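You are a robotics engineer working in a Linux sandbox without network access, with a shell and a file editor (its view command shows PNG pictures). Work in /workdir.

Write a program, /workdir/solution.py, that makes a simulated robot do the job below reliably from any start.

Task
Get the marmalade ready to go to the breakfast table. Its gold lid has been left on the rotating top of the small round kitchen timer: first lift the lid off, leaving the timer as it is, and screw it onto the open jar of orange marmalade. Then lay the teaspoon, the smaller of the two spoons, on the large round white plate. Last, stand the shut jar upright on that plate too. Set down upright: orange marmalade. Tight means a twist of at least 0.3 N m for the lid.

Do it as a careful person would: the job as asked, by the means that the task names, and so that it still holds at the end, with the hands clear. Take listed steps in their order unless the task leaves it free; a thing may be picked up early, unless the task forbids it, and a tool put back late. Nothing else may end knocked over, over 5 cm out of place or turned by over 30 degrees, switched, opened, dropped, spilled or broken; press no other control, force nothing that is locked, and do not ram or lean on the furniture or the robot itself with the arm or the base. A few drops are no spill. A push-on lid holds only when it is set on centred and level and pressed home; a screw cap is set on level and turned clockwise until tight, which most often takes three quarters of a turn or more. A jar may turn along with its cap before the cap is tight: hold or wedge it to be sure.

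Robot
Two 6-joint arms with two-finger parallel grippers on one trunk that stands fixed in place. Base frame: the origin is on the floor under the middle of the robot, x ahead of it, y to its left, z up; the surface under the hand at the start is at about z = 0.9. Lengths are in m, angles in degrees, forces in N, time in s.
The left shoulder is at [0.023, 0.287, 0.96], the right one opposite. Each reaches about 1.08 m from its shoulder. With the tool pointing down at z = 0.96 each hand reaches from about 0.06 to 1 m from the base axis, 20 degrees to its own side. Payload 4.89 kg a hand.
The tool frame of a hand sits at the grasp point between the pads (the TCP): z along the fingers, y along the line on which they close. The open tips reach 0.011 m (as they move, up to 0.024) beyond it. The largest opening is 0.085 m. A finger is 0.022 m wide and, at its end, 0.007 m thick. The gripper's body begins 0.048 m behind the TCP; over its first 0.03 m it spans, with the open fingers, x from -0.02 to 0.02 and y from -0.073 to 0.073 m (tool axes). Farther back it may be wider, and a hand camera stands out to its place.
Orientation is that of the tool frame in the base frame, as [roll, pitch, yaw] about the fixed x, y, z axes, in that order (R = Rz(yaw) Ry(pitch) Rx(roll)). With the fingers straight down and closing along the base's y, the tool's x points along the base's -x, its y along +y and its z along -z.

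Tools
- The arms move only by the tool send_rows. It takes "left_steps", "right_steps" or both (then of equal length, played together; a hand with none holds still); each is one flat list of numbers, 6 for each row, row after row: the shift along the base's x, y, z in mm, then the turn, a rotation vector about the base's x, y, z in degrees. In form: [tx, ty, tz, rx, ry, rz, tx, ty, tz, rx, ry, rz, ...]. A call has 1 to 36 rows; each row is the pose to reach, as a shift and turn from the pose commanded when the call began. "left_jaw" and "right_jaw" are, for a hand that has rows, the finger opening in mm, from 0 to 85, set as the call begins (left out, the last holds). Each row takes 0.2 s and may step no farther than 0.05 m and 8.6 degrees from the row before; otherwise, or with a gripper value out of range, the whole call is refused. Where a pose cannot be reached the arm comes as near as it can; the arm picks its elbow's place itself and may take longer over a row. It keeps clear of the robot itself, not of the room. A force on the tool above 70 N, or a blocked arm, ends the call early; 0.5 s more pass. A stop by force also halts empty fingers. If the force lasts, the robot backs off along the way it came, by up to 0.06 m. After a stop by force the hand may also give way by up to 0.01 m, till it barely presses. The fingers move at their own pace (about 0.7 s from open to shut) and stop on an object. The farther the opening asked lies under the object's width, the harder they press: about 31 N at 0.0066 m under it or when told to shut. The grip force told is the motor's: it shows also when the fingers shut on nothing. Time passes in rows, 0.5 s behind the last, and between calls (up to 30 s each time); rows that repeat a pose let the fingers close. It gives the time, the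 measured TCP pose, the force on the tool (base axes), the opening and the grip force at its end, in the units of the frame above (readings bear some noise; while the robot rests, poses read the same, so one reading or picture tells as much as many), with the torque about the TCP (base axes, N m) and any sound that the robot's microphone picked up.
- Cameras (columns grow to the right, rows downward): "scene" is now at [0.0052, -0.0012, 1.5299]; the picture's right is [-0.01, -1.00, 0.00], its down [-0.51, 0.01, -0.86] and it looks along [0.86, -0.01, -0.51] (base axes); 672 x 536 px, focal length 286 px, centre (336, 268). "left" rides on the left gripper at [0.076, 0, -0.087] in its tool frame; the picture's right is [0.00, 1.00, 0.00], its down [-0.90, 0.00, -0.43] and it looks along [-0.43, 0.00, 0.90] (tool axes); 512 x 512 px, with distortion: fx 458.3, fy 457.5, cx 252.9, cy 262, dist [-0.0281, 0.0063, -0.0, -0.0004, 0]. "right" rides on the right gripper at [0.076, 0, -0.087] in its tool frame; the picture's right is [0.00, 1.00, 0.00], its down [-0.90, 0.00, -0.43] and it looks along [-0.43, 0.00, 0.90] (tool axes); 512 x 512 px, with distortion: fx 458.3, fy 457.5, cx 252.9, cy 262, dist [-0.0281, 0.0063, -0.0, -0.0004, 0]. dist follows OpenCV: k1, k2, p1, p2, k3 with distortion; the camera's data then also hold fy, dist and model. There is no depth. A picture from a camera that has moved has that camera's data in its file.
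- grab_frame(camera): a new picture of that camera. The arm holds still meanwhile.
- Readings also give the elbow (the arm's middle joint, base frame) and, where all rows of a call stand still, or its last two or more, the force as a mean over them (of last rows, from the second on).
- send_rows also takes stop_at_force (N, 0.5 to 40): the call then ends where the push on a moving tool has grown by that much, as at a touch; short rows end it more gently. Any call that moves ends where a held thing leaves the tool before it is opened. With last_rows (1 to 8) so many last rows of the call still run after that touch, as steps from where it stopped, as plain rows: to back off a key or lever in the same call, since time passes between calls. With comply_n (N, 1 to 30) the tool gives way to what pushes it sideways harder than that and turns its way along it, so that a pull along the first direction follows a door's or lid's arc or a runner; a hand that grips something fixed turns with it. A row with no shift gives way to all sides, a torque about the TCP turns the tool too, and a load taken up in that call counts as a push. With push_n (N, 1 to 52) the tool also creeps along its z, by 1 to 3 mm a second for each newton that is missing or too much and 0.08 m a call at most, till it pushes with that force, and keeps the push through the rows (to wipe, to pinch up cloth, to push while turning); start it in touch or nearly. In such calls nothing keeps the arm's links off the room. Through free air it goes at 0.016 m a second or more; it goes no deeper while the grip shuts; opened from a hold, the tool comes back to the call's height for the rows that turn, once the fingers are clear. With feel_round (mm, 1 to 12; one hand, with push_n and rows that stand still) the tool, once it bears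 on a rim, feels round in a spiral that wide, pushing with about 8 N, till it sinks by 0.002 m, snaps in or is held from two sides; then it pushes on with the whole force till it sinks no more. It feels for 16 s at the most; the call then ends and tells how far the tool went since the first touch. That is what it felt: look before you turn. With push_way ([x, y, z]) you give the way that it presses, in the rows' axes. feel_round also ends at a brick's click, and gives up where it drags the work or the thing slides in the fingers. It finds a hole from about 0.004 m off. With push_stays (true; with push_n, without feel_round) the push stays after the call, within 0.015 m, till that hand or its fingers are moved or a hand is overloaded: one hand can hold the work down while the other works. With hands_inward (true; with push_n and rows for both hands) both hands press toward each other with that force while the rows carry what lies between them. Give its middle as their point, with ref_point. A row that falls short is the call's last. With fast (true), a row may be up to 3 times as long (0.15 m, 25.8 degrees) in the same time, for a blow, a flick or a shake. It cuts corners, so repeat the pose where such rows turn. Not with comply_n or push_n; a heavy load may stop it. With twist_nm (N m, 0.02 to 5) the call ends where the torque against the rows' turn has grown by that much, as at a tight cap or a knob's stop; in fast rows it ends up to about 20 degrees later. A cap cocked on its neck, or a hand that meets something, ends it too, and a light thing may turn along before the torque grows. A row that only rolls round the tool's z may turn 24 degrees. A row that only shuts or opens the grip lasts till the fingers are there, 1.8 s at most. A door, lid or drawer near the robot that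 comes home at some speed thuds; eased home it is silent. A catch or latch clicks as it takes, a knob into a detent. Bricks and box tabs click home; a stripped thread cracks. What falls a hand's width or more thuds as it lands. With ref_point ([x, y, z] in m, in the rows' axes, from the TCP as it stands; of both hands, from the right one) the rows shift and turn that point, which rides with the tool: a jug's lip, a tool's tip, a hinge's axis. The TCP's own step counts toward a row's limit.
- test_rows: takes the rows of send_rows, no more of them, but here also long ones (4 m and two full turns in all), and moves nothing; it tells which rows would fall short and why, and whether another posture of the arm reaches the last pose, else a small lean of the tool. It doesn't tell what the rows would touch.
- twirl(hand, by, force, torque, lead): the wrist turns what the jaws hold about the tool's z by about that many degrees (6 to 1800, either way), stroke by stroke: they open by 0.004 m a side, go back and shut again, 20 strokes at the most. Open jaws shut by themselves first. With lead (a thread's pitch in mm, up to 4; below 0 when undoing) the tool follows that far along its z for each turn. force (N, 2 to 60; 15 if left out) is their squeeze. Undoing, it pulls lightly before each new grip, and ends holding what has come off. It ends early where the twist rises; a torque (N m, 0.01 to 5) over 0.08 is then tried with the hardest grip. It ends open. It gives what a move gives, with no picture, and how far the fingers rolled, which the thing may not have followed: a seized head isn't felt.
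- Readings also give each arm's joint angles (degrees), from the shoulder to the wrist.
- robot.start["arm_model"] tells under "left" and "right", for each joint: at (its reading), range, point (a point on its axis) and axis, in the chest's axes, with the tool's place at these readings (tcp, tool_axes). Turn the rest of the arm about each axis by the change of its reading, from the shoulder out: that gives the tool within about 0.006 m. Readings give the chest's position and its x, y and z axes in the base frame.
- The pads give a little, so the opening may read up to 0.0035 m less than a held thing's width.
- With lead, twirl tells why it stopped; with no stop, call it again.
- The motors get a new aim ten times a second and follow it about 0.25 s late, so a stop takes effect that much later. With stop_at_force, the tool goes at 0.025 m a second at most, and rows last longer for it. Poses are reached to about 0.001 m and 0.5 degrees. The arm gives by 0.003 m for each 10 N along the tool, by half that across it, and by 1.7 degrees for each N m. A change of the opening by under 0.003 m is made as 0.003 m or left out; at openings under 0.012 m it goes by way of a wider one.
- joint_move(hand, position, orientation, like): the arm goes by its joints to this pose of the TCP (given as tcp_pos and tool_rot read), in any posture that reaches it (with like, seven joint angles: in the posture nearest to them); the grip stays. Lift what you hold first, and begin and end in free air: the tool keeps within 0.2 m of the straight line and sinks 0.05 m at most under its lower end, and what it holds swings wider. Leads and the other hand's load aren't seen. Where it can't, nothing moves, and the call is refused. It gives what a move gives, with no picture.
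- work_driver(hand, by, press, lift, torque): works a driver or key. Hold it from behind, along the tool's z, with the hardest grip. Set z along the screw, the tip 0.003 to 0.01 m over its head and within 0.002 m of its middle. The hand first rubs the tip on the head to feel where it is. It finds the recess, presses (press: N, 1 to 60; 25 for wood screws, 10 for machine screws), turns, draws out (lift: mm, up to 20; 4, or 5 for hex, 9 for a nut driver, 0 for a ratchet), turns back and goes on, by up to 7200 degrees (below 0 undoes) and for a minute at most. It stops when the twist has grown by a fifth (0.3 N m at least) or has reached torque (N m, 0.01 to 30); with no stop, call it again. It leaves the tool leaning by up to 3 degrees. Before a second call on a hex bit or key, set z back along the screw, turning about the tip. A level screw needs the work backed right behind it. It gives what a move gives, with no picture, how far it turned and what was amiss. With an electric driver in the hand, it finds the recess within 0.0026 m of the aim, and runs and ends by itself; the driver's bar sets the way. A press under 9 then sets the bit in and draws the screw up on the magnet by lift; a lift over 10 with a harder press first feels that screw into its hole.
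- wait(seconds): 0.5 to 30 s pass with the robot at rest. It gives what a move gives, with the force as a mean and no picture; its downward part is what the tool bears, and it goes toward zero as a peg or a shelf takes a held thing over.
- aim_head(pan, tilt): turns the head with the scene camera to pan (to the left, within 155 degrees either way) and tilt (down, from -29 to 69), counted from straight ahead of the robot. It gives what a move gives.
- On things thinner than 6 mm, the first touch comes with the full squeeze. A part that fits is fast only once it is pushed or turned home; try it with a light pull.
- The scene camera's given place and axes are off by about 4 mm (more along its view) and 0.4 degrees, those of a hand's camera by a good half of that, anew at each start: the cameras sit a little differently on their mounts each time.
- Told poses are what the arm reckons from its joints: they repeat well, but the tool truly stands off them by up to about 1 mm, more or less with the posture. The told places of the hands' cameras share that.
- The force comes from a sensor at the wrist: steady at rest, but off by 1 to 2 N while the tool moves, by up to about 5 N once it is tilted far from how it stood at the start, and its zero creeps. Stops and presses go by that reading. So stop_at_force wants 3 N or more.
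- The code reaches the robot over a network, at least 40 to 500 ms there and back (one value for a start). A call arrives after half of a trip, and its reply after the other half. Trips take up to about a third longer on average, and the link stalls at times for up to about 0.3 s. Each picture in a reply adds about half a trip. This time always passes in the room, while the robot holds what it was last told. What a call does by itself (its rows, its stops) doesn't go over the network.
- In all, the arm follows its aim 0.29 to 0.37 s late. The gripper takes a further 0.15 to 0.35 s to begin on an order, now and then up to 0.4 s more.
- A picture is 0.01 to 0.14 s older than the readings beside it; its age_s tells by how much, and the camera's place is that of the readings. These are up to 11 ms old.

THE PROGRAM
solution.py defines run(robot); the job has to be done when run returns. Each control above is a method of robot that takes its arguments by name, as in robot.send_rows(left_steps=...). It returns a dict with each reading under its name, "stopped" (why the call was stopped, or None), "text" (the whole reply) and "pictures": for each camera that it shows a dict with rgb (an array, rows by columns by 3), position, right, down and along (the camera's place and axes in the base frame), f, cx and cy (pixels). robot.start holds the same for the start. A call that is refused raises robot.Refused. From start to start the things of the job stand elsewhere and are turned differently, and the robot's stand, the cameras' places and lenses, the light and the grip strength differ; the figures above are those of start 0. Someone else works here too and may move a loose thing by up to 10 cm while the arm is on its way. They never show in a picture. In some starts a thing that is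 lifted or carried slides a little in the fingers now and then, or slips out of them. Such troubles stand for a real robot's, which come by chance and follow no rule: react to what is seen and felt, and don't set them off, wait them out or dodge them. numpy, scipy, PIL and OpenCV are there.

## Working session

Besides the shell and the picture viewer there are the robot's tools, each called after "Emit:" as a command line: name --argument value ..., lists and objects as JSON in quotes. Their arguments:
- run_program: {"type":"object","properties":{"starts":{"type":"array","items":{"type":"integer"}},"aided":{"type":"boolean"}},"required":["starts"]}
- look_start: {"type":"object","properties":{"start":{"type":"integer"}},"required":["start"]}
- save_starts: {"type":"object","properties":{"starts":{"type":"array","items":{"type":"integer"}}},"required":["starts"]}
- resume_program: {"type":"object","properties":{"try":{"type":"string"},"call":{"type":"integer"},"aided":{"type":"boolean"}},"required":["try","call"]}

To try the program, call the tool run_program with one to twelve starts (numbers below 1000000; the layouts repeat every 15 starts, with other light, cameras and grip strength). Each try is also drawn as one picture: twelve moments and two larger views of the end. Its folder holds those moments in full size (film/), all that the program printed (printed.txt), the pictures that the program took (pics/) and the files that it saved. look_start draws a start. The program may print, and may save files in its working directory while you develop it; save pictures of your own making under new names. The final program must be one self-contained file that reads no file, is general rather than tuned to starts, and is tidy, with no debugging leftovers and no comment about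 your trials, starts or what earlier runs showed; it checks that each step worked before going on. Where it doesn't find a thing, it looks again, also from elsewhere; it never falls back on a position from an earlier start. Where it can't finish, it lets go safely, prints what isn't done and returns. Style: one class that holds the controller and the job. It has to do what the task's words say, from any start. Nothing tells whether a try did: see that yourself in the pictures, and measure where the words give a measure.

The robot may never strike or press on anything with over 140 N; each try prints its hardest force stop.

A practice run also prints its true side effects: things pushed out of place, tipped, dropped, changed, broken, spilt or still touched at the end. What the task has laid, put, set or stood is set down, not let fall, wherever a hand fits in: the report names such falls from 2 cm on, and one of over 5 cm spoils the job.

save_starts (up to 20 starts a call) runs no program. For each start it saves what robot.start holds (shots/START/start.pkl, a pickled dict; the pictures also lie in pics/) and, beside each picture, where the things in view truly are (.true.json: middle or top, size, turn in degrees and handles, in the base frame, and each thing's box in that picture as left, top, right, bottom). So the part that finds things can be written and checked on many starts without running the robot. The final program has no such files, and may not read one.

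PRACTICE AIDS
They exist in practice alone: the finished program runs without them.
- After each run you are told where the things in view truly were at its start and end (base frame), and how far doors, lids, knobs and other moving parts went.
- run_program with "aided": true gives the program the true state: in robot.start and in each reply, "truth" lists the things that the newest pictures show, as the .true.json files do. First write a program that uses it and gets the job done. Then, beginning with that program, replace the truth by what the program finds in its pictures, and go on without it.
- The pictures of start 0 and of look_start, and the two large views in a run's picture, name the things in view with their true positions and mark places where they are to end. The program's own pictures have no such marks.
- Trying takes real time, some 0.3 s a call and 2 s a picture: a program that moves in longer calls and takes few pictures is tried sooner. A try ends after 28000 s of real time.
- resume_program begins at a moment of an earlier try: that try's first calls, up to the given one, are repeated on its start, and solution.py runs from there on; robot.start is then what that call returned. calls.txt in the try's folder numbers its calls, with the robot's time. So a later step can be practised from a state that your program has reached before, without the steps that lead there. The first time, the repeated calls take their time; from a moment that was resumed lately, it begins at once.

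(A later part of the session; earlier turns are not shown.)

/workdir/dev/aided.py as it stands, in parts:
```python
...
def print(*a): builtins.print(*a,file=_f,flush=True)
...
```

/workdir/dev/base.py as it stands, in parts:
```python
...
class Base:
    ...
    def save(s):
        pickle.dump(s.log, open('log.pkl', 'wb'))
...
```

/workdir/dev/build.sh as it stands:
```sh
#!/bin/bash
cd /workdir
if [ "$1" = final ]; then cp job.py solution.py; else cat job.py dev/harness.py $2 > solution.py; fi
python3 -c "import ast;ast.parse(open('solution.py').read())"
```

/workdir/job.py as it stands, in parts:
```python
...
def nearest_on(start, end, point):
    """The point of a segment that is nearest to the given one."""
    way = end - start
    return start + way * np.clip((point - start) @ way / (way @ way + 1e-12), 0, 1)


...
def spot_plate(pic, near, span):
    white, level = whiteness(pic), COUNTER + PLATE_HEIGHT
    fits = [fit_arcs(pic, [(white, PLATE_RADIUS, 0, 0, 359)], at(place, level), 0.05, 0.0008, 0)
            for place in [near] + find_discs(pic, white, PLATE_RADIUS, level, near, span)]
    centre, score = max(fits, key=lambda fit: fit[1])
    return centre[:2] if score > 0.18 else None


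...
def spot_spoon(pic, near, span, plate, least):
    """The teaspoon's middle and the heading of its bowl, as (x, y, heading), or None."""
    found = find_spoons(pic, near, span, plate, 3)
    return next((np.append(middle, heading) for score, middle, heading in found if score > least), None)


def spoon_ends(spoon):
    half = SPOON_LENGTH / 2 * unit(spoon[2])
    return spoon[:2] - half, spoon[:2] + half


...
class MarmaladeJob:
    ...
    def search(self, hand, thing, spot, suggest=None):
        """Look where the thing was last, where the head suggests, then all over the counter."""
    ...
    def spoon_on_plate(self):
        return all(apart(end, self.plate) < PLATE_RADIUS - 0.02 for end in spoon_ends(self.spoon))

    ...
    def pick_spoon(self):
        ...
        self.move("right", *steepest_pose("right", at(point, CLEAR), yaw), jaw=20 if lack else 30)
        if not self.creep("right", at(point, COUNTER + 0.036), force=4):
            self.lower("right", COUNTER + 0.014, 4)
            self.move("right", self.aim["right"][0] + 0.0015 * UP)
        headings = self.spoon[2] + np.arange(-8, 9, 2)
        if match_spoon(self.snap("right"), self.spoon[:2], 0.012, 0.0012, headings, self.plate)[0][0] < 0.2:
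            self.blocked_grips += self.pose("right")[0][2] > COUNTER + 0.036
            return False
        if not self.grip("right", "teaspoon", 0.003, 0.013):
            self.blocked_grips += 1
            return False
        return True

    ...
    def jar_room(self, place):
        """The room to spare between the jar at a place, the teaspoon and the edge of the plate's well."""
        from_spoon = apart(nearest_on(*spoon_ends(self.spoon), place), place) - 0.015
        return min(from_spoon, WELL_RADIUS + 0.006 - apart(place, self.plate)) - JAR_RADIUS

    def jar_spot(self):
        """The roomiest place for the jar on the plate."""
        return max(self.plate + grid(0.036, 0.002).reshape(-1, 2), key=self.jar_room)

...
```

View /workdir/runs/048_start4003/film.png

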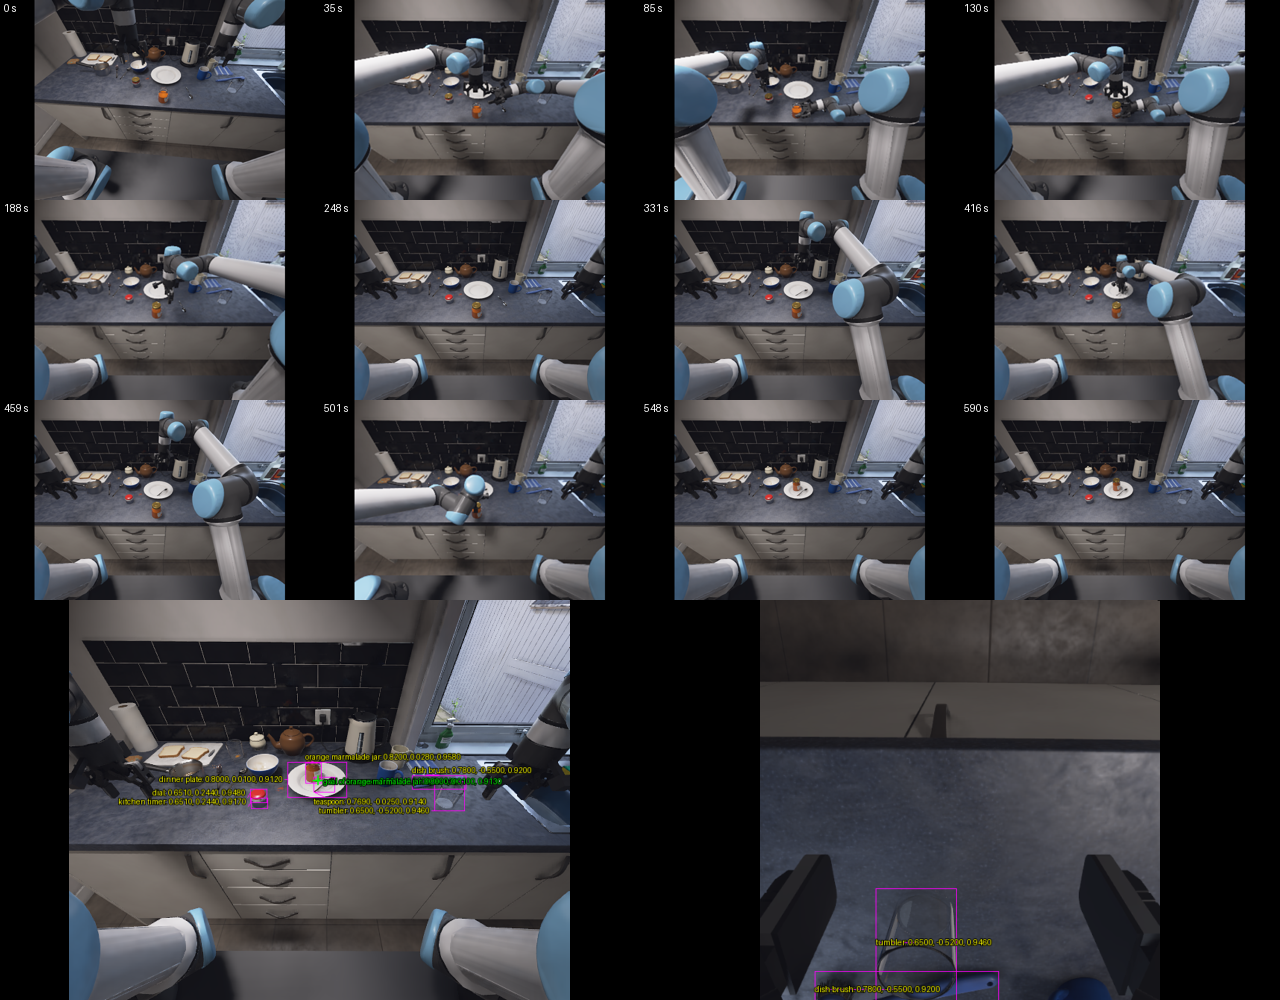

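```bash
cd /workdir && python - <<'E'
from PIL import Image, ImageDraw
import glob,os
fs=sorted(glob.glob('runs/048_start4003/pics/*_right.png'))[1:]
print([os.path.basename(f) for f in fs])
W=6;S=300
im=Image.new('RGB',(W*S,S*((len(fs)+W-1)//W)))
for i,f in enumerate(fs):
    t=Image.open(f).convert('RGB').resize((S,S)); ImageDraw.Draw(t).text((4,4),os.path.basename(f),fill=(255,255,0))
    im.paste(t,((i%W)*S,(i//W)*S))
im.save('/tmp/m4003.png')
E
```

```text
['110_right.png', '115_right.png', '118_right.png', '124_right.png', '130_right.png', '133_right.png', '135_right.png', '138_right.png', '144_right.png', '160_right.png', '163_right.png', '165_right.png', '171_right.png', '186_right.png', '189_right.png', '191_right.png', '197_right.png', '212_right.png', '215_right.png']
```

View /tmp/m4003.png

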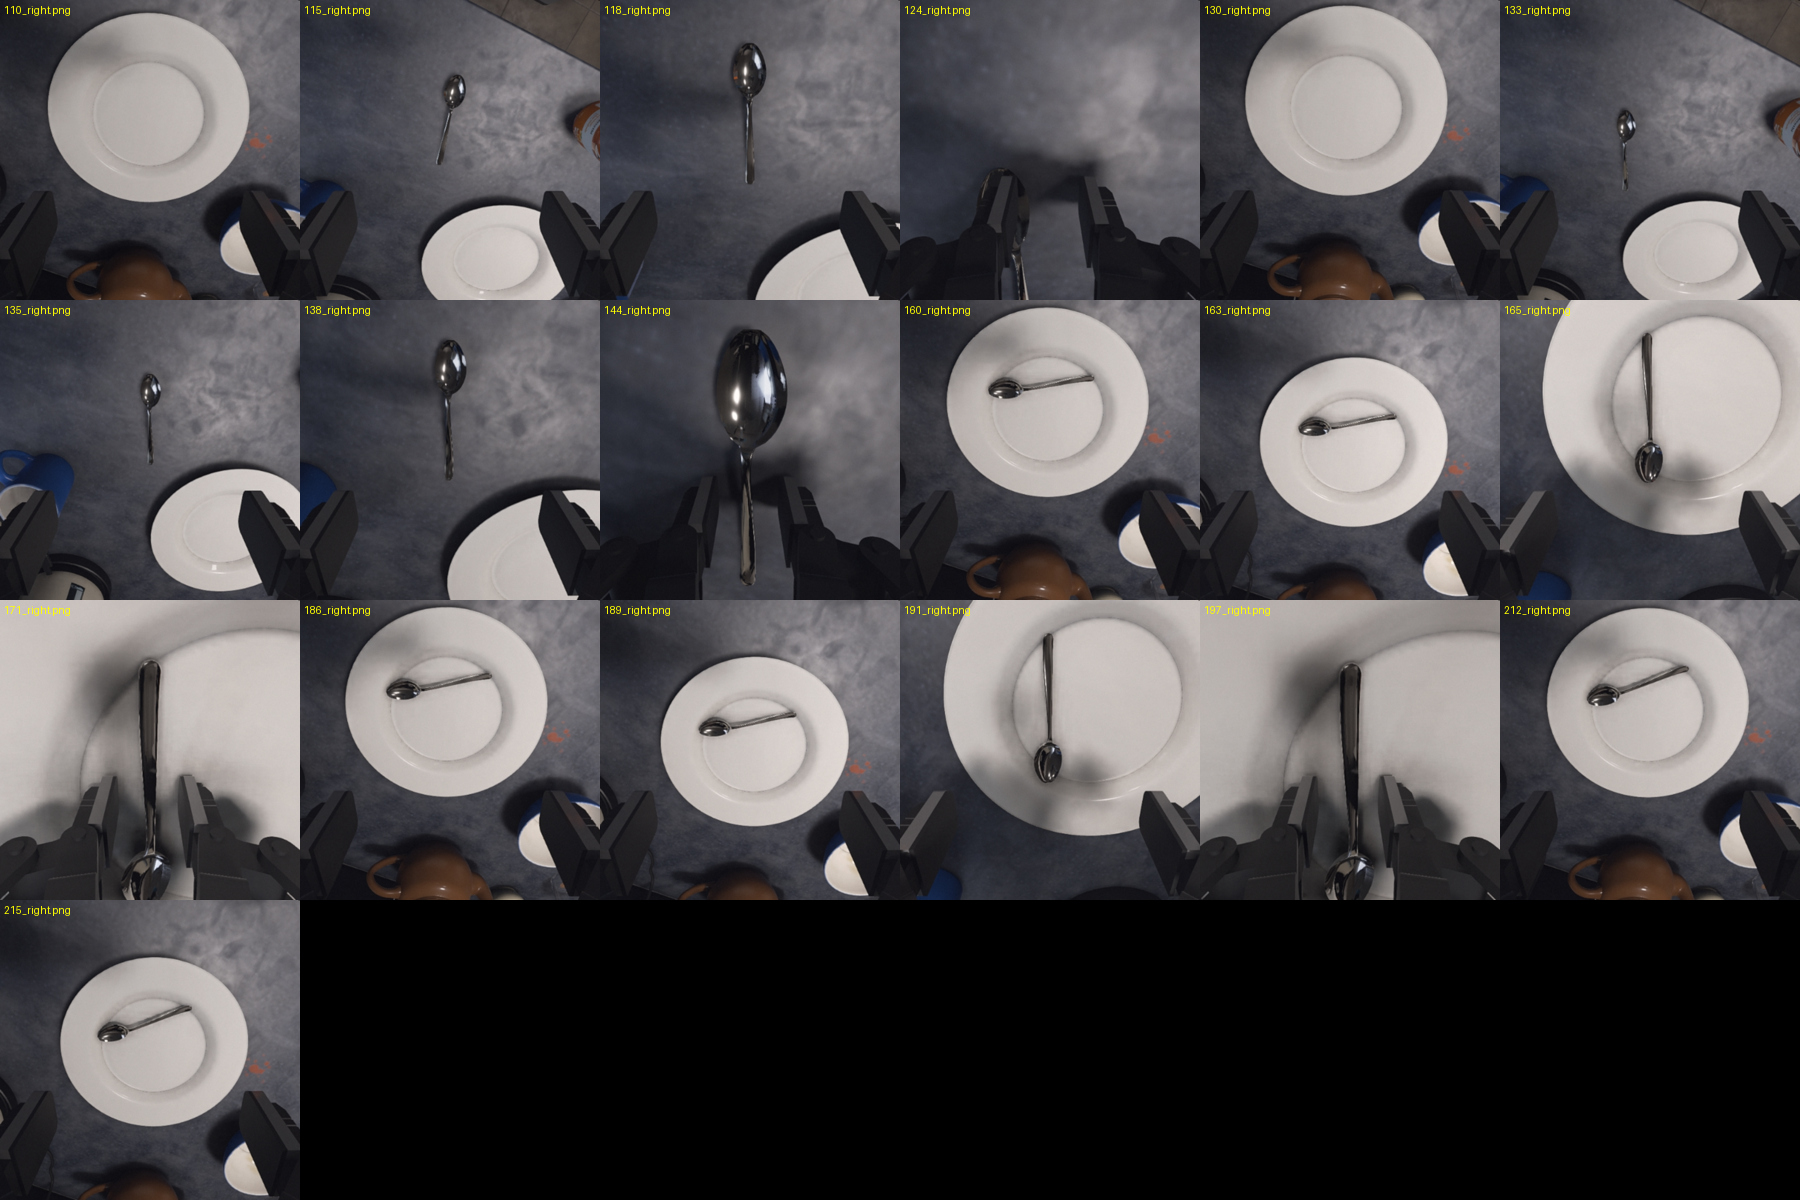

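```bash
cd /workdir && sed -n 143,215p runs/048_start4003/calls.txt | tr '\n' ';' ; echo; cat runs/048_start4003/pics/160_right.json; python - <<'E'
import json, numpy as np
from PIL import Image
import job as J
def load(n):
    d=json.load(open(f'runs/048_start4003/pics/{n}.json'))
    d['rgb']=np.array(Image.open(f'runs/048_start4003/pics/{n}.png').convert('RGB'))
    d['position']=np.array(d['position'],float)
    return d
for a,b in (('110_right',None),('130_right',None),('160_right','163_right'),('186_right','189_right'),('212_right','215_right')):
    p=J.spot_plate(load(a),np.array([0.8,0.01]),0.14)
    print(a,p)
    if b:
        s=J.spot_spoon(load(b),np.array([0.77,-0.025]),0.14,p,0.93)
        j=J.MarmaladeJob.__new__(J.MarmaladeJob); j.plate=p; j.spoon=s
        print('  ',s,j.spoon_on_plate(),j.jar_spot(),j.jar_room(j.jar_spot()), np.linalg.norm(J.nearest_on(*J.spoon_ends(s),p)-p))
E
```

```text
143 361.0 s send_rows;144 364.6 s send_rows;145 366.7 s send_rows;146 370.1 s send_rows;147 370.5 s grab_frame;148 375.6 s send_rows;149 376.0 s grab_frame;150 378.0 s send_rows;151 380.5 s send_rows;152 382.3 s send_rows;153 387.7 s send_rows;154 388.1 s grab_frame;155 393.6 s send_rows;156 393.9 s grab_frame;157 394.5 s grab_frame;158 396.6 s send_rows;159 396.9 s grab_frame;160 405.8 s send_rows;161 406.3 s grab_frame;162 410.0 s send_rows;163 416.4 s send_rows;164 418.8 s send_rows;165 420.5 s send_rows;166 420.9 s grab_frame;167 423.2 s send_rows;168 425.4 s send_rows;169 429.0 s send_rows;170 431.0 s send_rows;171 434.5 s send_rows;172 434.9 s grab_frame;173 440.1 s send_rows;174 440.4 s grab_frame;175 442.4 s send_rows;176 444.8 s send_rows;177 446.7 s send_rows;178 452.2 s send_rows;179 452.6 s grab_frame;180 458.0 s send_rows;181 458.4 s grab_frame;182 459.0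 s grab_frame;183 461.0 s send_rows;184 461.4 s grab_frame;185 468.3 s send_rows;186 468.7 s grab_frame;187 474.1 s send_rows;188 474.5 s grab_frame;189 475.0 s grab_frame;190 478.7 s send_rows;191 479.1 s grab_frame;192 481.2 s send_rows;193 481.6 s grab_frame;194 485.1 s send_rows;195 485.4 s grab_frame;196 490.6 s send_rows;197 491.0 s grab_frame;198 495.2 s send_rows;199 495.6 s grab_frame;200 500.6 s send_rows;201 501.0 s grab_frame;202 506.9 s send_rows;203 508.7 s send_rows;204 509.1 s grab_frame;205 512.3 s send_rows;206 517.6 s send_rows;207 517.9 s grab_frame;208 526.4 s send_rows;209 529.2 s send_rows;210 529.6 s grab_frame;211 534.6 s send_rows;212 535.0 s grab_frame;213 536.9 s send_rows;214 539.3 s send_rows;215 541.8 s send_rows;
{"position": [0.6688, -0.0652, 1.2556], "right": [-0.5076, 0.8616, -0.0027], "down": [0.7341, 0.4342, 0.5221], "along": [0.451, 0.2629, -0.8528], "f": 458.3, "cx": 252.9, "cy": 262.0, "fy": 457.5, "dist": [-0.0281, 0.0063, -0.0, -0.0004, 0], "model": "radial", "age_s": 0.02}110_right [0.79836667 0.0092    ]
130_right [0.79836667 0.00916667]
160_right [0.79833333 0.00913333]
   [ 7.67280719e-01 -2.10434503e-02  3.07000000e+02] True [0.81833333 0.02513333] 0.017387503050268593 0.04296056192804829
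186_right [0.79833333 0.00913333]
   [ 7.67316453e-01 -2.17692915e-02  3.09000000e+02] True [0.81633333 0.02713333] 0.01754415587728428 0.043552295475093844
212_right [0.79833333 0.0092    ]
   [ 7.68343864e-01 -2.57141397e-02  3.18000000e+02] True [0.81433333 0.0272    ] 0.0189168108424154 0.04601313428036281
```

```bash
cd /workdir && sed -n 112,143p runs/048_start4003/calls.txt | tr '\n' ';'; cp solution.py dev/job_v11.py && cat > solution.py <<'E'
def run(robot):
    s = robot.start
    print(s["text"][:1500])
    p = robot.grab_frame(camera="right")
    print(p["right_grip_width"], p["right_grasp_force"], p["right_tcp_pos"], p["right_tool_rot"])
E
```

```text
112 276.0 s send_rows;113 282.4 s send_rows;114 285.4 s send_rows;115 287.0 s send_rows;116 287.4 s grab_frame;117 289.7 s send_rows;118 291.8 s send_rows;119 295.4 s send_rows;120 302.7 s send_rows;121 306.4 s send_rows;122 306.8 s grab_frame;123 311.7 s send_rows;124 312.1 s grab_frame;125 314.0 s send_rows;126 316.7 s send_rows;127 318.5 s send_rows;128 324.0 s send_rows;129 324.4 s grab_frame;130 329.8 s send_rows;131 330.2 s grab_frame;132 330.8 s grab_frame;133 332.8 s send_rows;134 333.2 s grab_frame;135 341.6 s send_rows;136 342.0 s grab_frame;137 345.8 s send_rows;138 352.2 s send_rows;139 354.6 s send_rows;140 356.2 s send_rows;141 356.6 s grab_frame;142 358.9 s send_rows;143 361.0 s send_rows;
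```

Emit:
resume_program --try "048_start4003" --call 148 --aided true

```text
start 4003: the program crashed; ended at 376 s after 1 calls; force stops 0; side effects: teaspoon used is still touched; picture: runs/049_start4003/film.png
truly, at the start (base frame, m): orange marmalade jar middle [0.51, 0.019, 0.951], turned 31.0 degrees; teaspoon middle [0.598, -0.178, 0.907], turned -168.0 degrees; dinner plate middle [0.8, 0.01, 0.912], turned -90.0 degrees; kitchen timer middle [0.65, 0.244, 0.917], turned -118.0 degrees; lid middle [0.65, 0.244, 0.964], turned -118.0 degrees; mug middle [0.79, -0.32, 0.947], turned -125.0 degrees; dial middle [0.65, 0.244, 0.948], turned to 0.0 degrees (shut 0.0, open 355.0); tumbler middle [0.65, -0.52, 0.946], turned -90.0 degrees
truly, at the end (base frame, m): orange marmalade jar middle [0.51, 0.02, 0.951], turned 25.0 degrees; teaspoon middle [0.766, -0.027, 0.918], turned -49.0 degrees; dinner plate middle [0.8, 0.01, 0.912], turned -90.0 degrees; kitchen timer middle [0.651, 0.244, 0.917], turned -118.0 degrees; lid middle [0.51, 0.02, 1.0], turned -26.0 degrees; dial middle [0.651, 0.244, 0.948], turned to 0.0 degrees (shut 0.0, open 355.0); mug middle [0.79, -0.32, 0.947], turned -125.0 degrees; cutlery drawer middle [0.659, 0.2, 0.754], slid to 0.0 (shut 0.0, open 0.4); cereal bowl middle [0.865, 0.265, 0.934], turned -90.0 degrees; kettle switch middle [0.953, -0.276, 0.938], turned to 0.0 degrees (shut 0.0, open 14.0); kettle base middle [1.05, -0.22, 0.911], turned -90.0 degrees; teapot middle [1.08, 0.15, 0.959], turned -78.0 degrees; kettle middle [1.05, -0.252, 1.014], turned -90.0 degrees; teapot lid middle [1.081, 0.146, 1.029], turned -78.0 degrees; kettle lid middle [1.05, -0.224, 1.115], turned to -0.0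 degrees (shut 0.0, open 82.0); spoon middle [0.805, 0.385, 0.909], turned -16.0 degrees
truly, parts that move: dial turns from 0 (shut) to 355 (open) degrees: 0 at the start, 0 to 0 on the way, 0 at the end; cutlery drawer slides from 0 (shut) to 400 (open) mm: 0 at the start, 0 to 0 on the way, 0 at the end; utensil drawer slides from 0 (shut) to 400 (open) mm: 0 at the start, 0 to 0 on the way, 0 at the end; kettle lid turns from 0 (shut) to 82 (open) degrees: -0 at the start, -0 to -0 on the way, -0 at the end; kettle switch turns from 0 (shut) to 14 (open) degrees: 0 at the start, 0 to 0 on the way, 0 at the end
time: 375.6
left_tcp_pos: [0.4203, 0.4801, 1.147]
left_tool_rot: [-180.0, -0.4, 178.8]
left_contact_force: [0.2, -0.7, 0.4]
left_moment: [0.12, 0.04, -0.01]
left_grip_width: 0.0847
left_grasp_force: 0.0
left_joint angles: [-30.9, -20.5, 0.0, 105.9, 85.0, 90.2, -32.0]
left_elbow: [-0.0641, 0.3381, 1.3579]
right_tcp_pos: [0.7632, -0.0213, 0.9316]
right_tool_rot: [-179.8, -0.1, 140.2]
right_contact_force: [0.1, 1.6, 0.7]
right_moment: [-0.17, -0.11, -0.03]
right_grip_width: 0.0029
right_grasp_force: 15.8
right_joint angles: [20.0, 47.4, 0.0, 53.4, 100.6, 90.0, 59.8]
right_elbow: [0.3519, -0.306, 1.248]
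right joints allow a turn about the tool's z of: [110.0, -230.0]
chest position: [-0.0001, 0.0002, 0.96]
chest axes: [[1.0, 0.0, 0.0], [0.0, 1.0, 0.0], [0.0, 0.0, 1.0]]
head pan, tilt: [0.1, 42.0]
stopped in row 20 (right hand): the force on the tool changed by as much as was asked; the commanded pose now lies on the row's line, as far along as the tool got
Traceback (most recent call last):
  File "solution.py", line 5, in run
    print(p["right_grip_width"], p["right_grasp_force"], p["right_tcp_pos"], p["right_tool_rot"])
          ~^^^^^^^^^^^^^^^^^^^^
KeyError: 'right_grip_width'
```

```bash
cd /workdir && cat > solution.py <<'E'
def run(robot):
    s = robot.start
    print([l for l in s["text"].split("\n") if l.startswith("right_g") or l.startswith("right_t") or "stop" in l])
    robot.grab_frame(camera="right")
E
ls runs/049_start4003/pics; cat dev/sp.sh; ls runs | tail -60 | tr '\n' ' '
```

```text
185_right.json
185_right.png
#!/bin/bash
for d in "$@"; do echo "== $d"; grep -v "plate_moved -> False\|spot_plate\|truth0\|spot_spoon\|spoon_step -> False\|spot_mouth\|spot_lid\|right_jaw': [23]0" $d/trace.txt | sed 's/^[0-9. -]* #/#/; s/stopped in row [0-9]* ([a-z]* hand)://; s/stop_at_force/saf/; s/ F \[.*Mz [-0-9.]*//; s/find_spoons -> ((\([^)]*\)).*/FS \1/; s/^ *//; s/truth teaspoon/T/' | cut -c1-130; done
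042_start196 042_start198 042_start199 043_start182 043_start184 043_start185 043_start200 043_start201 043_start202 043_start203 043_start204 043_start205 043_start206 043_start207 043_start208 044_start1000 044_start1001 044_start1002 044_start1003 044_start1004 044_start1005 044_start1006 044_start1007 044_start1008 044_start1009 044_start1010 044_start1011 045_start1004 045_start1006 045_start1007 045_start1010 046_start209 046_start210 046_start211 046_start213 047_start2010 047_start2011 047_start2012 047_start2013 047_start2014 047_start2015 047_start2016 047_start2017 047_start2018 047_start2019 047_start2020 047_start2021 048_start2022 048_start2023 048_start2024 048_start3005 048_start3007 048_start3009 048_start3012 048_start3013 048_start3014 048_start4000 048_start4003 048_start4006 049_start4003 
```

Emit:
resume_program --try "048_start4003" --call 142

```text
start 4003: the program ran to its end; ended at 360 s after 1 calls; force stops 0; side effects: teaspoon used is still touched; picture: runs/050_start4003/film.png
truly, at the start (base frame, m): orange marmalade jar middle [0.51, 0.019, 0.951], turned 31.0 degrees; teaspoon middle [0.598, -0.178, 0.907], turned -168.0 degrees; dinner plate middle [0.8, 0.01, 0.912], turned -90.0 degrees; kitchen timer middle [0.65, 0.244, 0.917], turned -118.0 degrees; lid middle [0.65, 0.244, 0.964], turned -118.0 degrees; mug middle [0.79, -0.32, 0.947], turned -125.0 degrees; dial middle [0.65, 0.244, 0.948], turned to 0.0 degrees (shut 0.0, open 355.0); tumbler middle [0.65, -0.52, 0.946], turned -90.0 degrees
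truly, at the end (base frame, m): orange marmalade jar middle [0.51, 0.02, 0.951], turned 25.0 degrees; teaspoon middle [0.766, -0.02, 0.913], turned -54.0 degrees; dinner plate middle [0.8, 0.01, 0.912], turned -90.0 degrees; kitchen timer middle [0.651, 0.244, 0.917], turned -118.0 degrees; lid middle [0.51, 0.02, 1.0], turned -26.0 degrees; dial middle [0.651, 0.244, 0.948], turned to 0.0 degrees (shut 0.0, open 355.0); cutlery drawer middle [0.659, 0.2, 0.754], slid to 0.0 (shut 0.0, open 0.4); cereal bowl middle [0.865, 0.265, 0.934], turned -90.0 degrees; mug middle [0.79, -0.32, 0.947], turned -125.0 degrees; kettle switch middle [0.953, -0.276, 0.938], turned to 0.0 degrees (shut 0.0, open 14.0); kettle base middle [1.05, -0.22, 0.911], turned -90.0 degrees; teapot middle [1.08, 0.15, 0.959], turned -78.0 degrees; teapot lid middle [1.081, 0.146, 1.029], turned -78.0 degrees; kettle middle [1.05, -0.252, 1.014], turned -90.0 degrees; spoon middle [0.805, 0.385, 0.909], turned -16.0 degrees; kettle lid middle [1.05, -0.224, 1.115], turned to -0.0 degrees (shut 0.0, open 82.0)
truly, parts that move: dial turns from 0 (shut) to 355 (open) degrees: 0 at the start, 0 to 0 on the way, 0 at the end; cutlery drawer slides from 0 (shut) to 400 (open) mm: 0 at the start, 0 to 0 on the way, 0 at the end; utensil drawer slides from 0 (shut) to 400 (open) mm: 0 at the start, 0 to 0 on the way, 0 at the end; kettle lid turns from 0 (shut) to 82 (open) degrees: -0 at the start, -0 to -0 on the way, -0 at the end; kettle switch turns from 0 (shut) to 14 (open) degrees: 0 at the start, 0 to 0 on the way, 0 at the end
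['right_tcp_pos: [0.7622, -0.015, 0.93]', 'right_tool_rot: [179.8, 0.1, 128.2]', 'right_grip_width: 0.0067', 'right_grasp_force: 20.1']
```

Emit:
resume_program --try "048_start4003" --call 146

```text
start 4003: the program ran to its end; ended at 371 s after 1 calls; force stops 0; side effects: teaspoon used is still touched; picture: runs/051_start4003/film.png
truly, at the start (base frame, m): orange marmalade jar middle [0.51, 0.019, 0.951], turned 31.0 degrees; teaspoon middle [0.598, -0.178, 0.907], turned -168.0 degrees; dinner plate middle [0.8, 0.01, 0.912], turned -90.0 degrees; kitchen timer middle [0.65, 0.244, 0.917], turned -118.0 degrees; lid middle [0.65, 0.244, 0.964], turned -118.0 degrees; mug middle [0.79, -0.32, 0.947], turned -125.0 degrees; dial middle [0.65, 0.244, 0.948], turned to 0.0 degrees (shut 0.0, open 355.0); tumbler middle [0.65, -0.52, 0.946], turned -90.0 degrees
truly, at the end (base frame, m): orange marmalade jar middle [0.51, 0.02, 0.951], turned 25.0 degrees; teaspoon middle [0.768, -0.026, 0.949], turned -42.0 degrees; dinner plate middle [0.8, 0.01, 0.912], turned -90.0 degrees; kitchen timer middle [0.651, 0.244, 0.917], turned -118.0 degrees; lid middle [0.51, 0.02, 1.0], turned -26.0 degrees; dial middle [0.651, 0.244, 0.948], turned to 0.0 degrees (shut 0.0, open 355.0); mug middle [0.79, -0.32, 0.947], turned -125.0 degrees; cereal bowl middle [0.865, 0.265, 0.934], turned -90.0 degrees; kettle switch middle [0.953, -0.276, 0.938], turned to 0.0 degrees (shut 0.0, open 14.0); cutlery drawer middle [0.659, 0.2, 0.754], slid to 0.0 (shut 0.0, open 0.4); kettle base middle [1.05, -0.22, 0.911], turned -90.0 degrees; teapot lid middle [1.081, 0.146, 1.029], turned -78.0 degrees; teapot middle [1.08, 0.15, 0.959], turned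 -78.0 degrees; kettle middle [1.05, -0.252, 1.014], turned -90.0 degrees; kettle lid middle [1.05, -0.224, 1.115], turned to -0.0 degrees (shut 0.0, open 82.0); spoon middle [0.805, 0.385, 0.909], turned -16.0 degrees
truly, parts that move: dial turns from 0 (shut) to 355 (open) degrees: 0 at the start, 0 to 0 on the way, 0 at the end; cutlery drawer slides from 0 (shut) to 400 (open) mm: 0 at the start, 0 to 0 on the way, 0 at the end; kettle switch turns from 0 (shut) to 14 (open) degrees: 0 at the start, 0 to 0 on the way, 0 at the end; kettle lid turns from 0 (shut) to 82 (open) degrees: -0 at the start, -0 to -0 on the way, -0 at the end
['right_tcp_pos: [0.7629, -0.0215, 0.9657]', 'right_tool_rot: [-179.8, 0.0, 140.3]', 'right_grip_width: 0.0067', 'right_grasp_force: 20.1']
```

```bash
cd /workdir && cp dev/job_v11.py solution.py && grep -m3 -n "right_jaw': 0" runs/043_start200/trace.txt; python - <<'E'
import pickle,glob,collections
f=glob.glob('runs/043_start200/**/log.pkl',recursive=True)[0]
L=pickle.load(open(f,'rb'))
print(type(L),len(L)); print(type(L[5])); print(str(L[5])[:900])
E
```

```text
9:    #20 t43.8 right {'right_jaw': 0} tcp [0.4835, -0.0843, 0.9385] w 0.0711 F [1.5, -1.3, -3.8] Mz 0.3  
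68:    #125 t259.6 right {'right_jaw': 0} tcp [0.5688, -0.0984, 0.9251] w 0.0067 F [-0.1, -0.1, 0.4] Mz 0.01  
<class 'list'> 62
<class 'dict'>
{'tag': 'still_there<hold_jar<shut_jar', 'shift': array([0.00051838, 0.00041589, 0.        ]), 'n': 17, 'cam': 'left', 'pic': {'position': array([ 0.407 , -0.0836,  1.1798]), 'right': array([0.    , 1.    , 0.0023]), 'down': array([ 0.9026, -0.001 ,  0.4305]), 'along': array([ 0.4305,  0.002 , -0.9026]), 'f': 458.3, 'cx': 252.9, 'cy': 262.0, 'fy': 457.5, 'dist': array([-0.0281,  0.0063, -0.    , -0.0004,  0.    ]), 'model': 'radial', 'age_s': 0.038, 'rgb': array([[[51, 48, 46],
        [54, 52, 49],
        [54, 53, 47],
        ...,
        [25, 20, 19],
        [15,  9, 10],
        [21, 14, 15]],

       [[49, 47, 45],
        [54, 51, 48],
        [54, 53, 50],
        ...,
        [68, 60, 59],
        [67, 61, 60],
        [65, 61, 59]],

       [[48, 45, 43],
        [53, 48, 47],
        [53, 49, 49],
        ...,
        [71, 65, 61],
        [69, 63, 59],
        [68, 65, 61]],
```

```bash
cd /workdir && python - <<'E'
import glob,re,collections
C=collections.Counter(); ex=collections.defaultdict(list)
for f in sorted(glob.glob('runs/*/trace.txt')):
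    for l in open(f):
        m=re.search(r"#(\d+) t[\d.]+ right (\{.*?\}) tcp \[([^\]]*)\] w ([\d.\-]+)",l)
        if m and float(m[4])<0.014:
            k=round(float(m[4])*2000)/2
            C[k]+=1
            if k<5.5: ex[k].append((f.split('/')[1],m[1],m[2][:40],m[3],m[4],l.strip()[-70:]))
for k in sorted(C): print(k,C[k])
for k in sorted(ex):
    print('==',k)
    for e in ex[k][-6:]: print('  ',e)
E
```

```text
0.0 132
2.5 2
3.0 12
3.5 1
5.5 2
6.0 12
6.5 102
7.0 166
7.5 27
8.5 1
10.0 1
12.5 1
== 0.0
   ('045_start1004', '108', "{'stop_at_force': 6}", '0.6414, -0.1992, 0.9656', '0.0', ' 0.02 STOP stopped in row 9 (right hand): the held thing left the tool')
   ('045_start1006', '107', '{}', '0.614, -0.2256, 0.9662', '0.0', 'z 0.0 STOP stopped in row 5 (right hand): the held thing left the tool')
   ('046_start209', '33', "{'right_jaw': 0}", '0.8388, -0.0147, 0.9661', '0.0', "aw': 0} tcp [0.8388, -0.0147, 0.9661] w 0.0 F [0.1, 0.3, -0.1] Mz 0.02")
   ('046_start210', '32', "{'right_jaw': 0}", '0.8166, -0.0738, 0.9657', '0.0', "jaw': 0} tcp [0.8166, -0.0738, 0.9657] w 0.0 F [0.4, -0.3, 0.3] Mz 0.0")
   ('046_start211', '53', "{'right_jaw': 0}", '0.7686, -0.0053, 0.9659', '0.0', "jaw': 0} tcp [0.7686, -0.0053, 0.9659] w 0.0 F [0.4, -0.3, 0.2] Mz 0.0")
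   ('046_start213', '32', "{'right_jaw': 0}", '0.7631, -0.0395, 0.9659', '0.0', "w': 0} tcp [0.7631, -0.0395, 0.9659] w 0.0 F [0.4, -0.4, -0.3] Mz 0.02")
== 2.5
   ('015_start66', '138', "{'stop_at_force': 3}", '0.8262, -0.0314, 0.9343', '0.0027', ' F [-0.3, 0.2, 0.9] Mz 0.01 STOP stopped in row 19 (right hand): TOUCH')
   ('034_start137', '45', "{'right_jaw': 0}", '0.8039, -0.0713, 0.9471', '0.0027', '0} tcp [0.8039, -0.0713, 0.9471] w 0.0027 F [-0.1, -0.2, 0.1] Mz -0.01')
== 3.0
   ('035_start157', '41', "{'stop_at_force': 6}", '0.5334, -0.0763, 0.9673', '0.0032', '32 F [0.3, 0.0, 0.3] Mz 0.01 STOP stopped in row 3 (right hand): TOUCH')
   ('035_start157', '42', "{'stop_at_force': 4}", '0.5336, -0.0763, 0.9456', '0.0032', '32 F [0.2, 0.0, 0.8] Mz 0.0 STOP stopped in row 13 (right hand): TOUCH')
   ('036_start171', '61', "{'right_jaw': 0}", '0.7844, -0.0788, 0.9497', '0.0028', "w': 0} tcp [0.7844, -0.0788, 0.9497] w 0.0028 F [0.2, 0.6, 1.2] Mz 0.0")
   ('038_start191', '49', "{'stop_at_force': 3}", '0.7737, -0.0347, 0.9501', '0.0032', '32 F [0.0, 0.1, 0.4] Mz 0.0 STOP stopped in row 10 (right hand): TOUCH')
   ('040_start197', '50', "{'right_jaw': 0}", '0.7611, -0.1234, 0.9251', '0.0028', ' 0} tcp [0.7611, -0.1234, 0.9251] w 0.0028 F [0.0, -0.3, 0.1] Mz -0.01')
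   ('046_start209', '57', "{'stop_at_force': 3}", '0.8512, -0.0137, 0.9312', '0.0029', ' F [0.0, 0.3, -0.1] Mz 0.01 STOP stopped in row 20 (right hand): TOUCH')
== 3.5
   ('046_start209', '82', "{'stop_at_force': 3}", '0.8515, -0.0139, 0.9378', '0.0033', '3 F [0.1, 0.3, 0.7] Mz 0.01 STOP stopped in row 17 (right hand): TOUCH')
```

```bash
cd /workdir && sed -i 's/self.grip("right", "teaspoon", 0.003, 0.013)/self.grip("right", "teaspoon", 0.002, 0.013)/' job.py && dev/build.sh final && cmp job.py solution.py && diff dev/job_v11.py solution.py
python - <<'E'
from PIL import Image, ImageDraw
import glob,os
rows=[]
for r in ('047_start2016','047_start2017','047_start2018','047_start2019','048_start2022','048_start2023','048_start3009','048_start3012'):
    fs=sorted(glob.glob(f'runs/{r}/pics/*_right.png'))[2:10]
    rows.append((r,fs))
S=220
im=Image.new('RGB',(8*S,S*len(rows)))
for j,(r,fs) in enumerate(rows):
  for i,f in enumerate(fs):
    t=Image.open(f).convert('RGB').resize((S,S)); ImageDraw.Draw(t).text((4,4),r[9:]+' '+os.path.basename(f)[:3],fill=(255,255,0))
    im.paste(t,(i*S,j*S))
im.save('/tmp/mret.png')
E
```

```text
848c848
<         if not self.grip("right", "teaspoon", 0.003, 0.013):
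---
>         if not self.grip("right", "teaspoon", 0.002, 0.013):
```

View /tmp/mret.png

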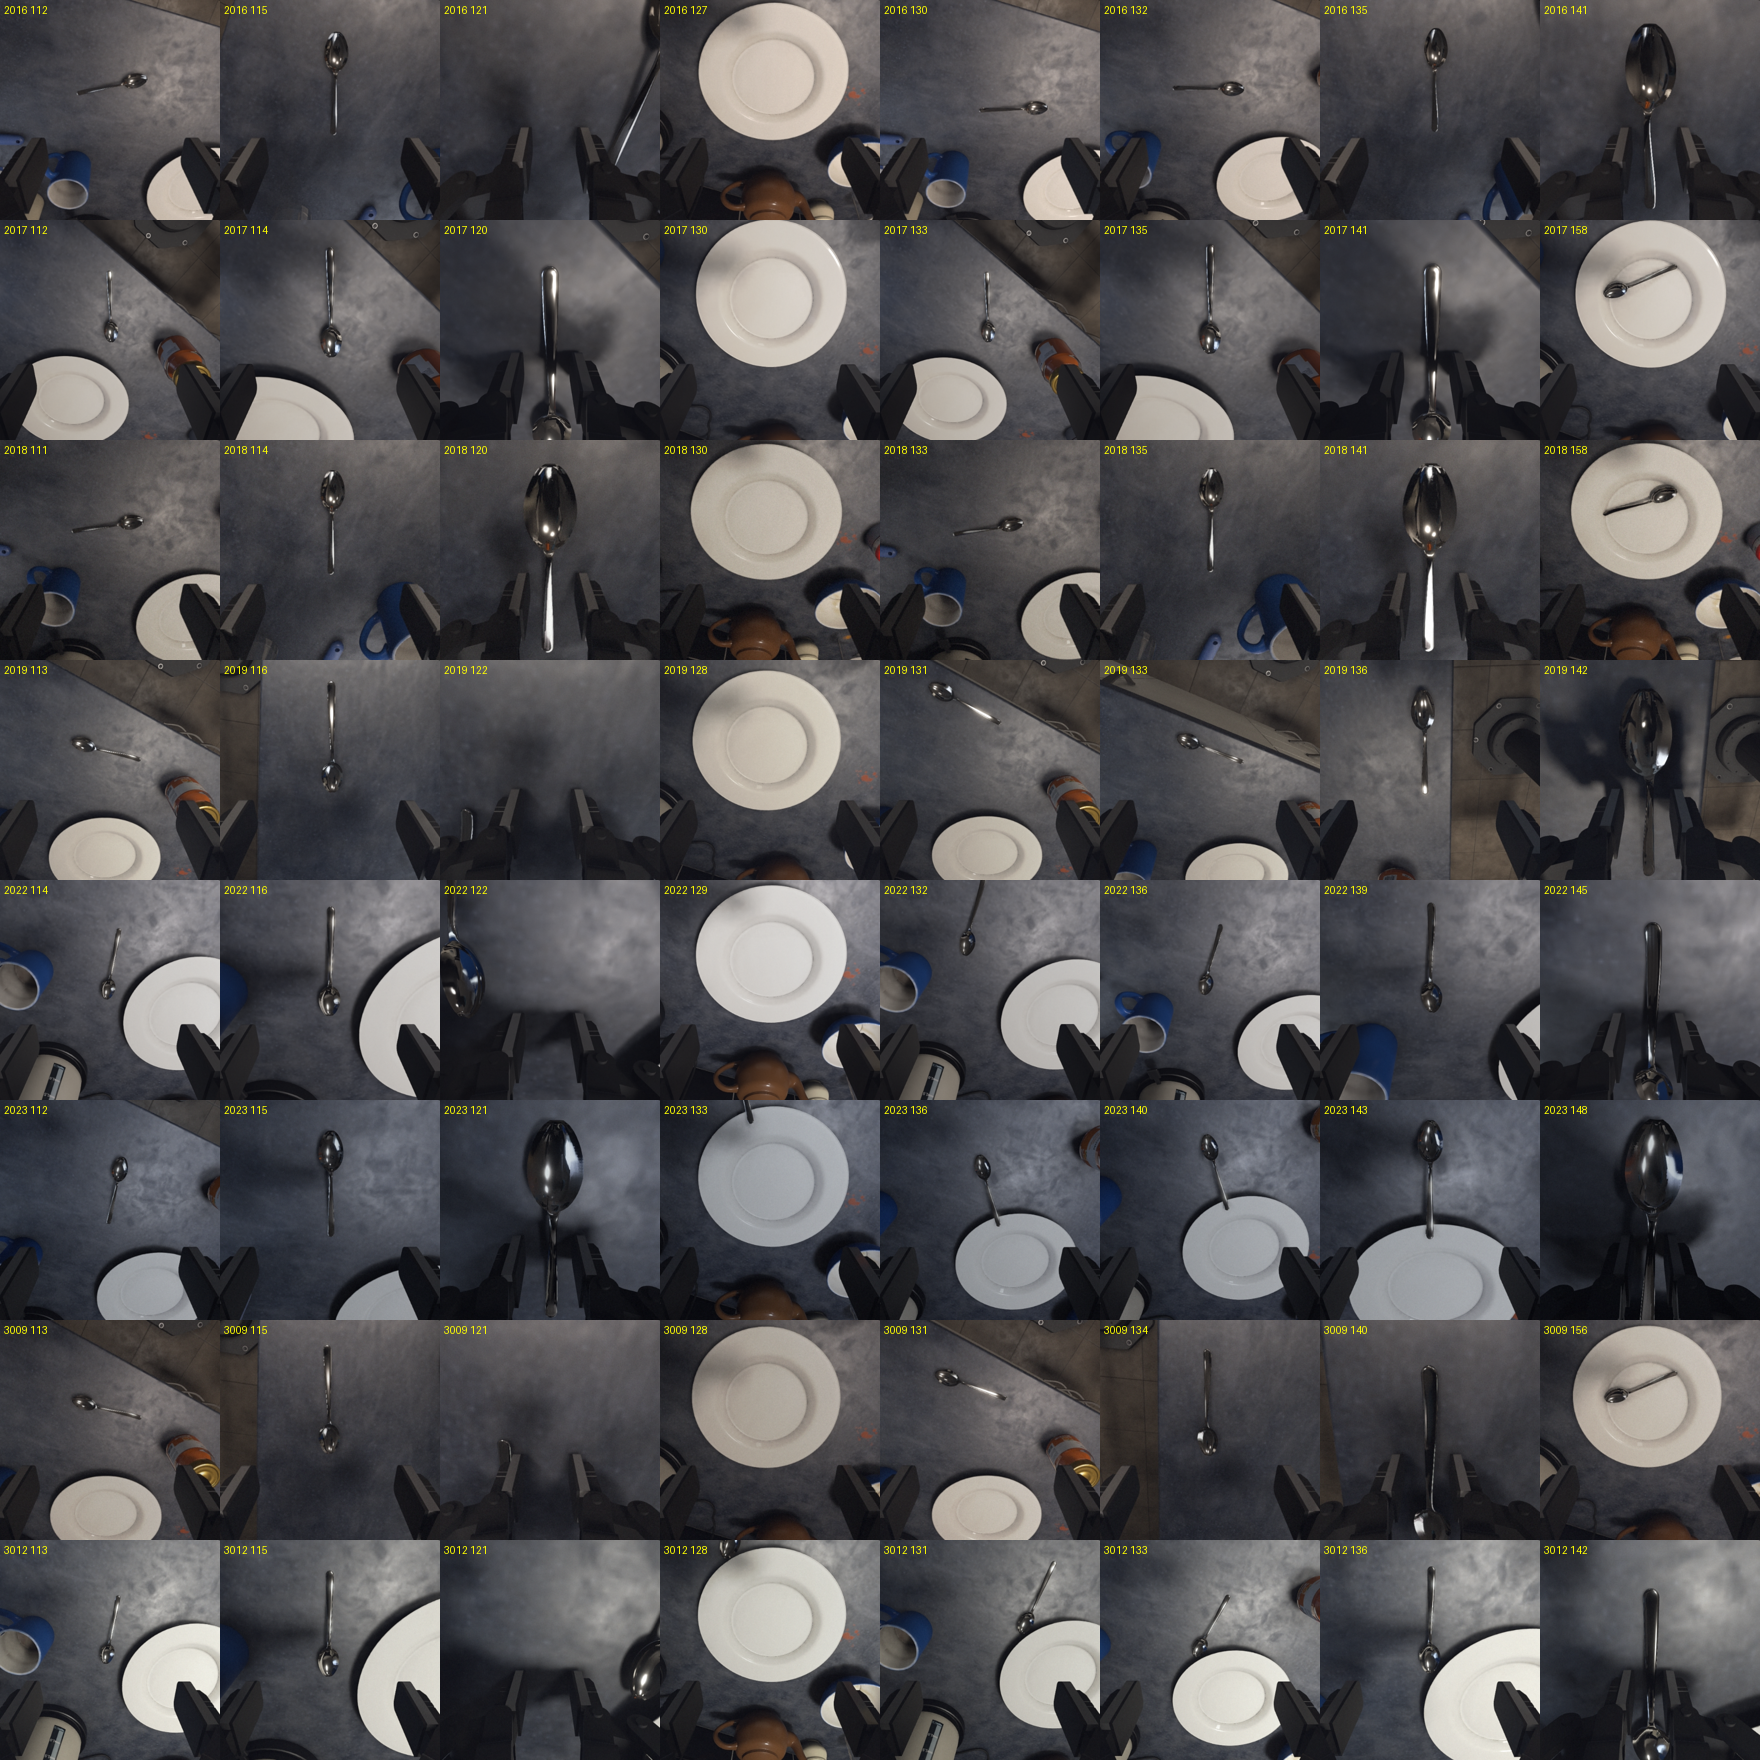

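```bash
cd /workdir && python - <<'E'
import json, numpy as np
from PIL import Image
import job as J
def load(r,n):
    d=json.load(open(f'runs/{r}/pics/{n}.json'))
    d['rgb']=np.array(Image.open(f'runs/{r}/pics/{n}.png').convert('RGB'))
    d['position']=np.array(d['position'],float)
    return d
def back(p,u,v,z=0.9):
    d=np.array(p['along'])+np.array(p['right'])*(u-p['cx'])/p['f']+np.array(p['down'])*(v-p['cy'])/p['f']
    return p['position']+d*(z-p['position'][2])/d[2]
p=load('047_start2019','136_right')
print('spoon',back(p,(1424-1320)*512/220,(745-660)*512/220,0.909),'edge',back(p,(1451-1320)*512/220,(745-660)*512/220))
E
```

```text
spoon [ 0.48335259 -0.25489357  0.909     ] edge [ 0.4485731  -0.25082299  0.9       ]
```

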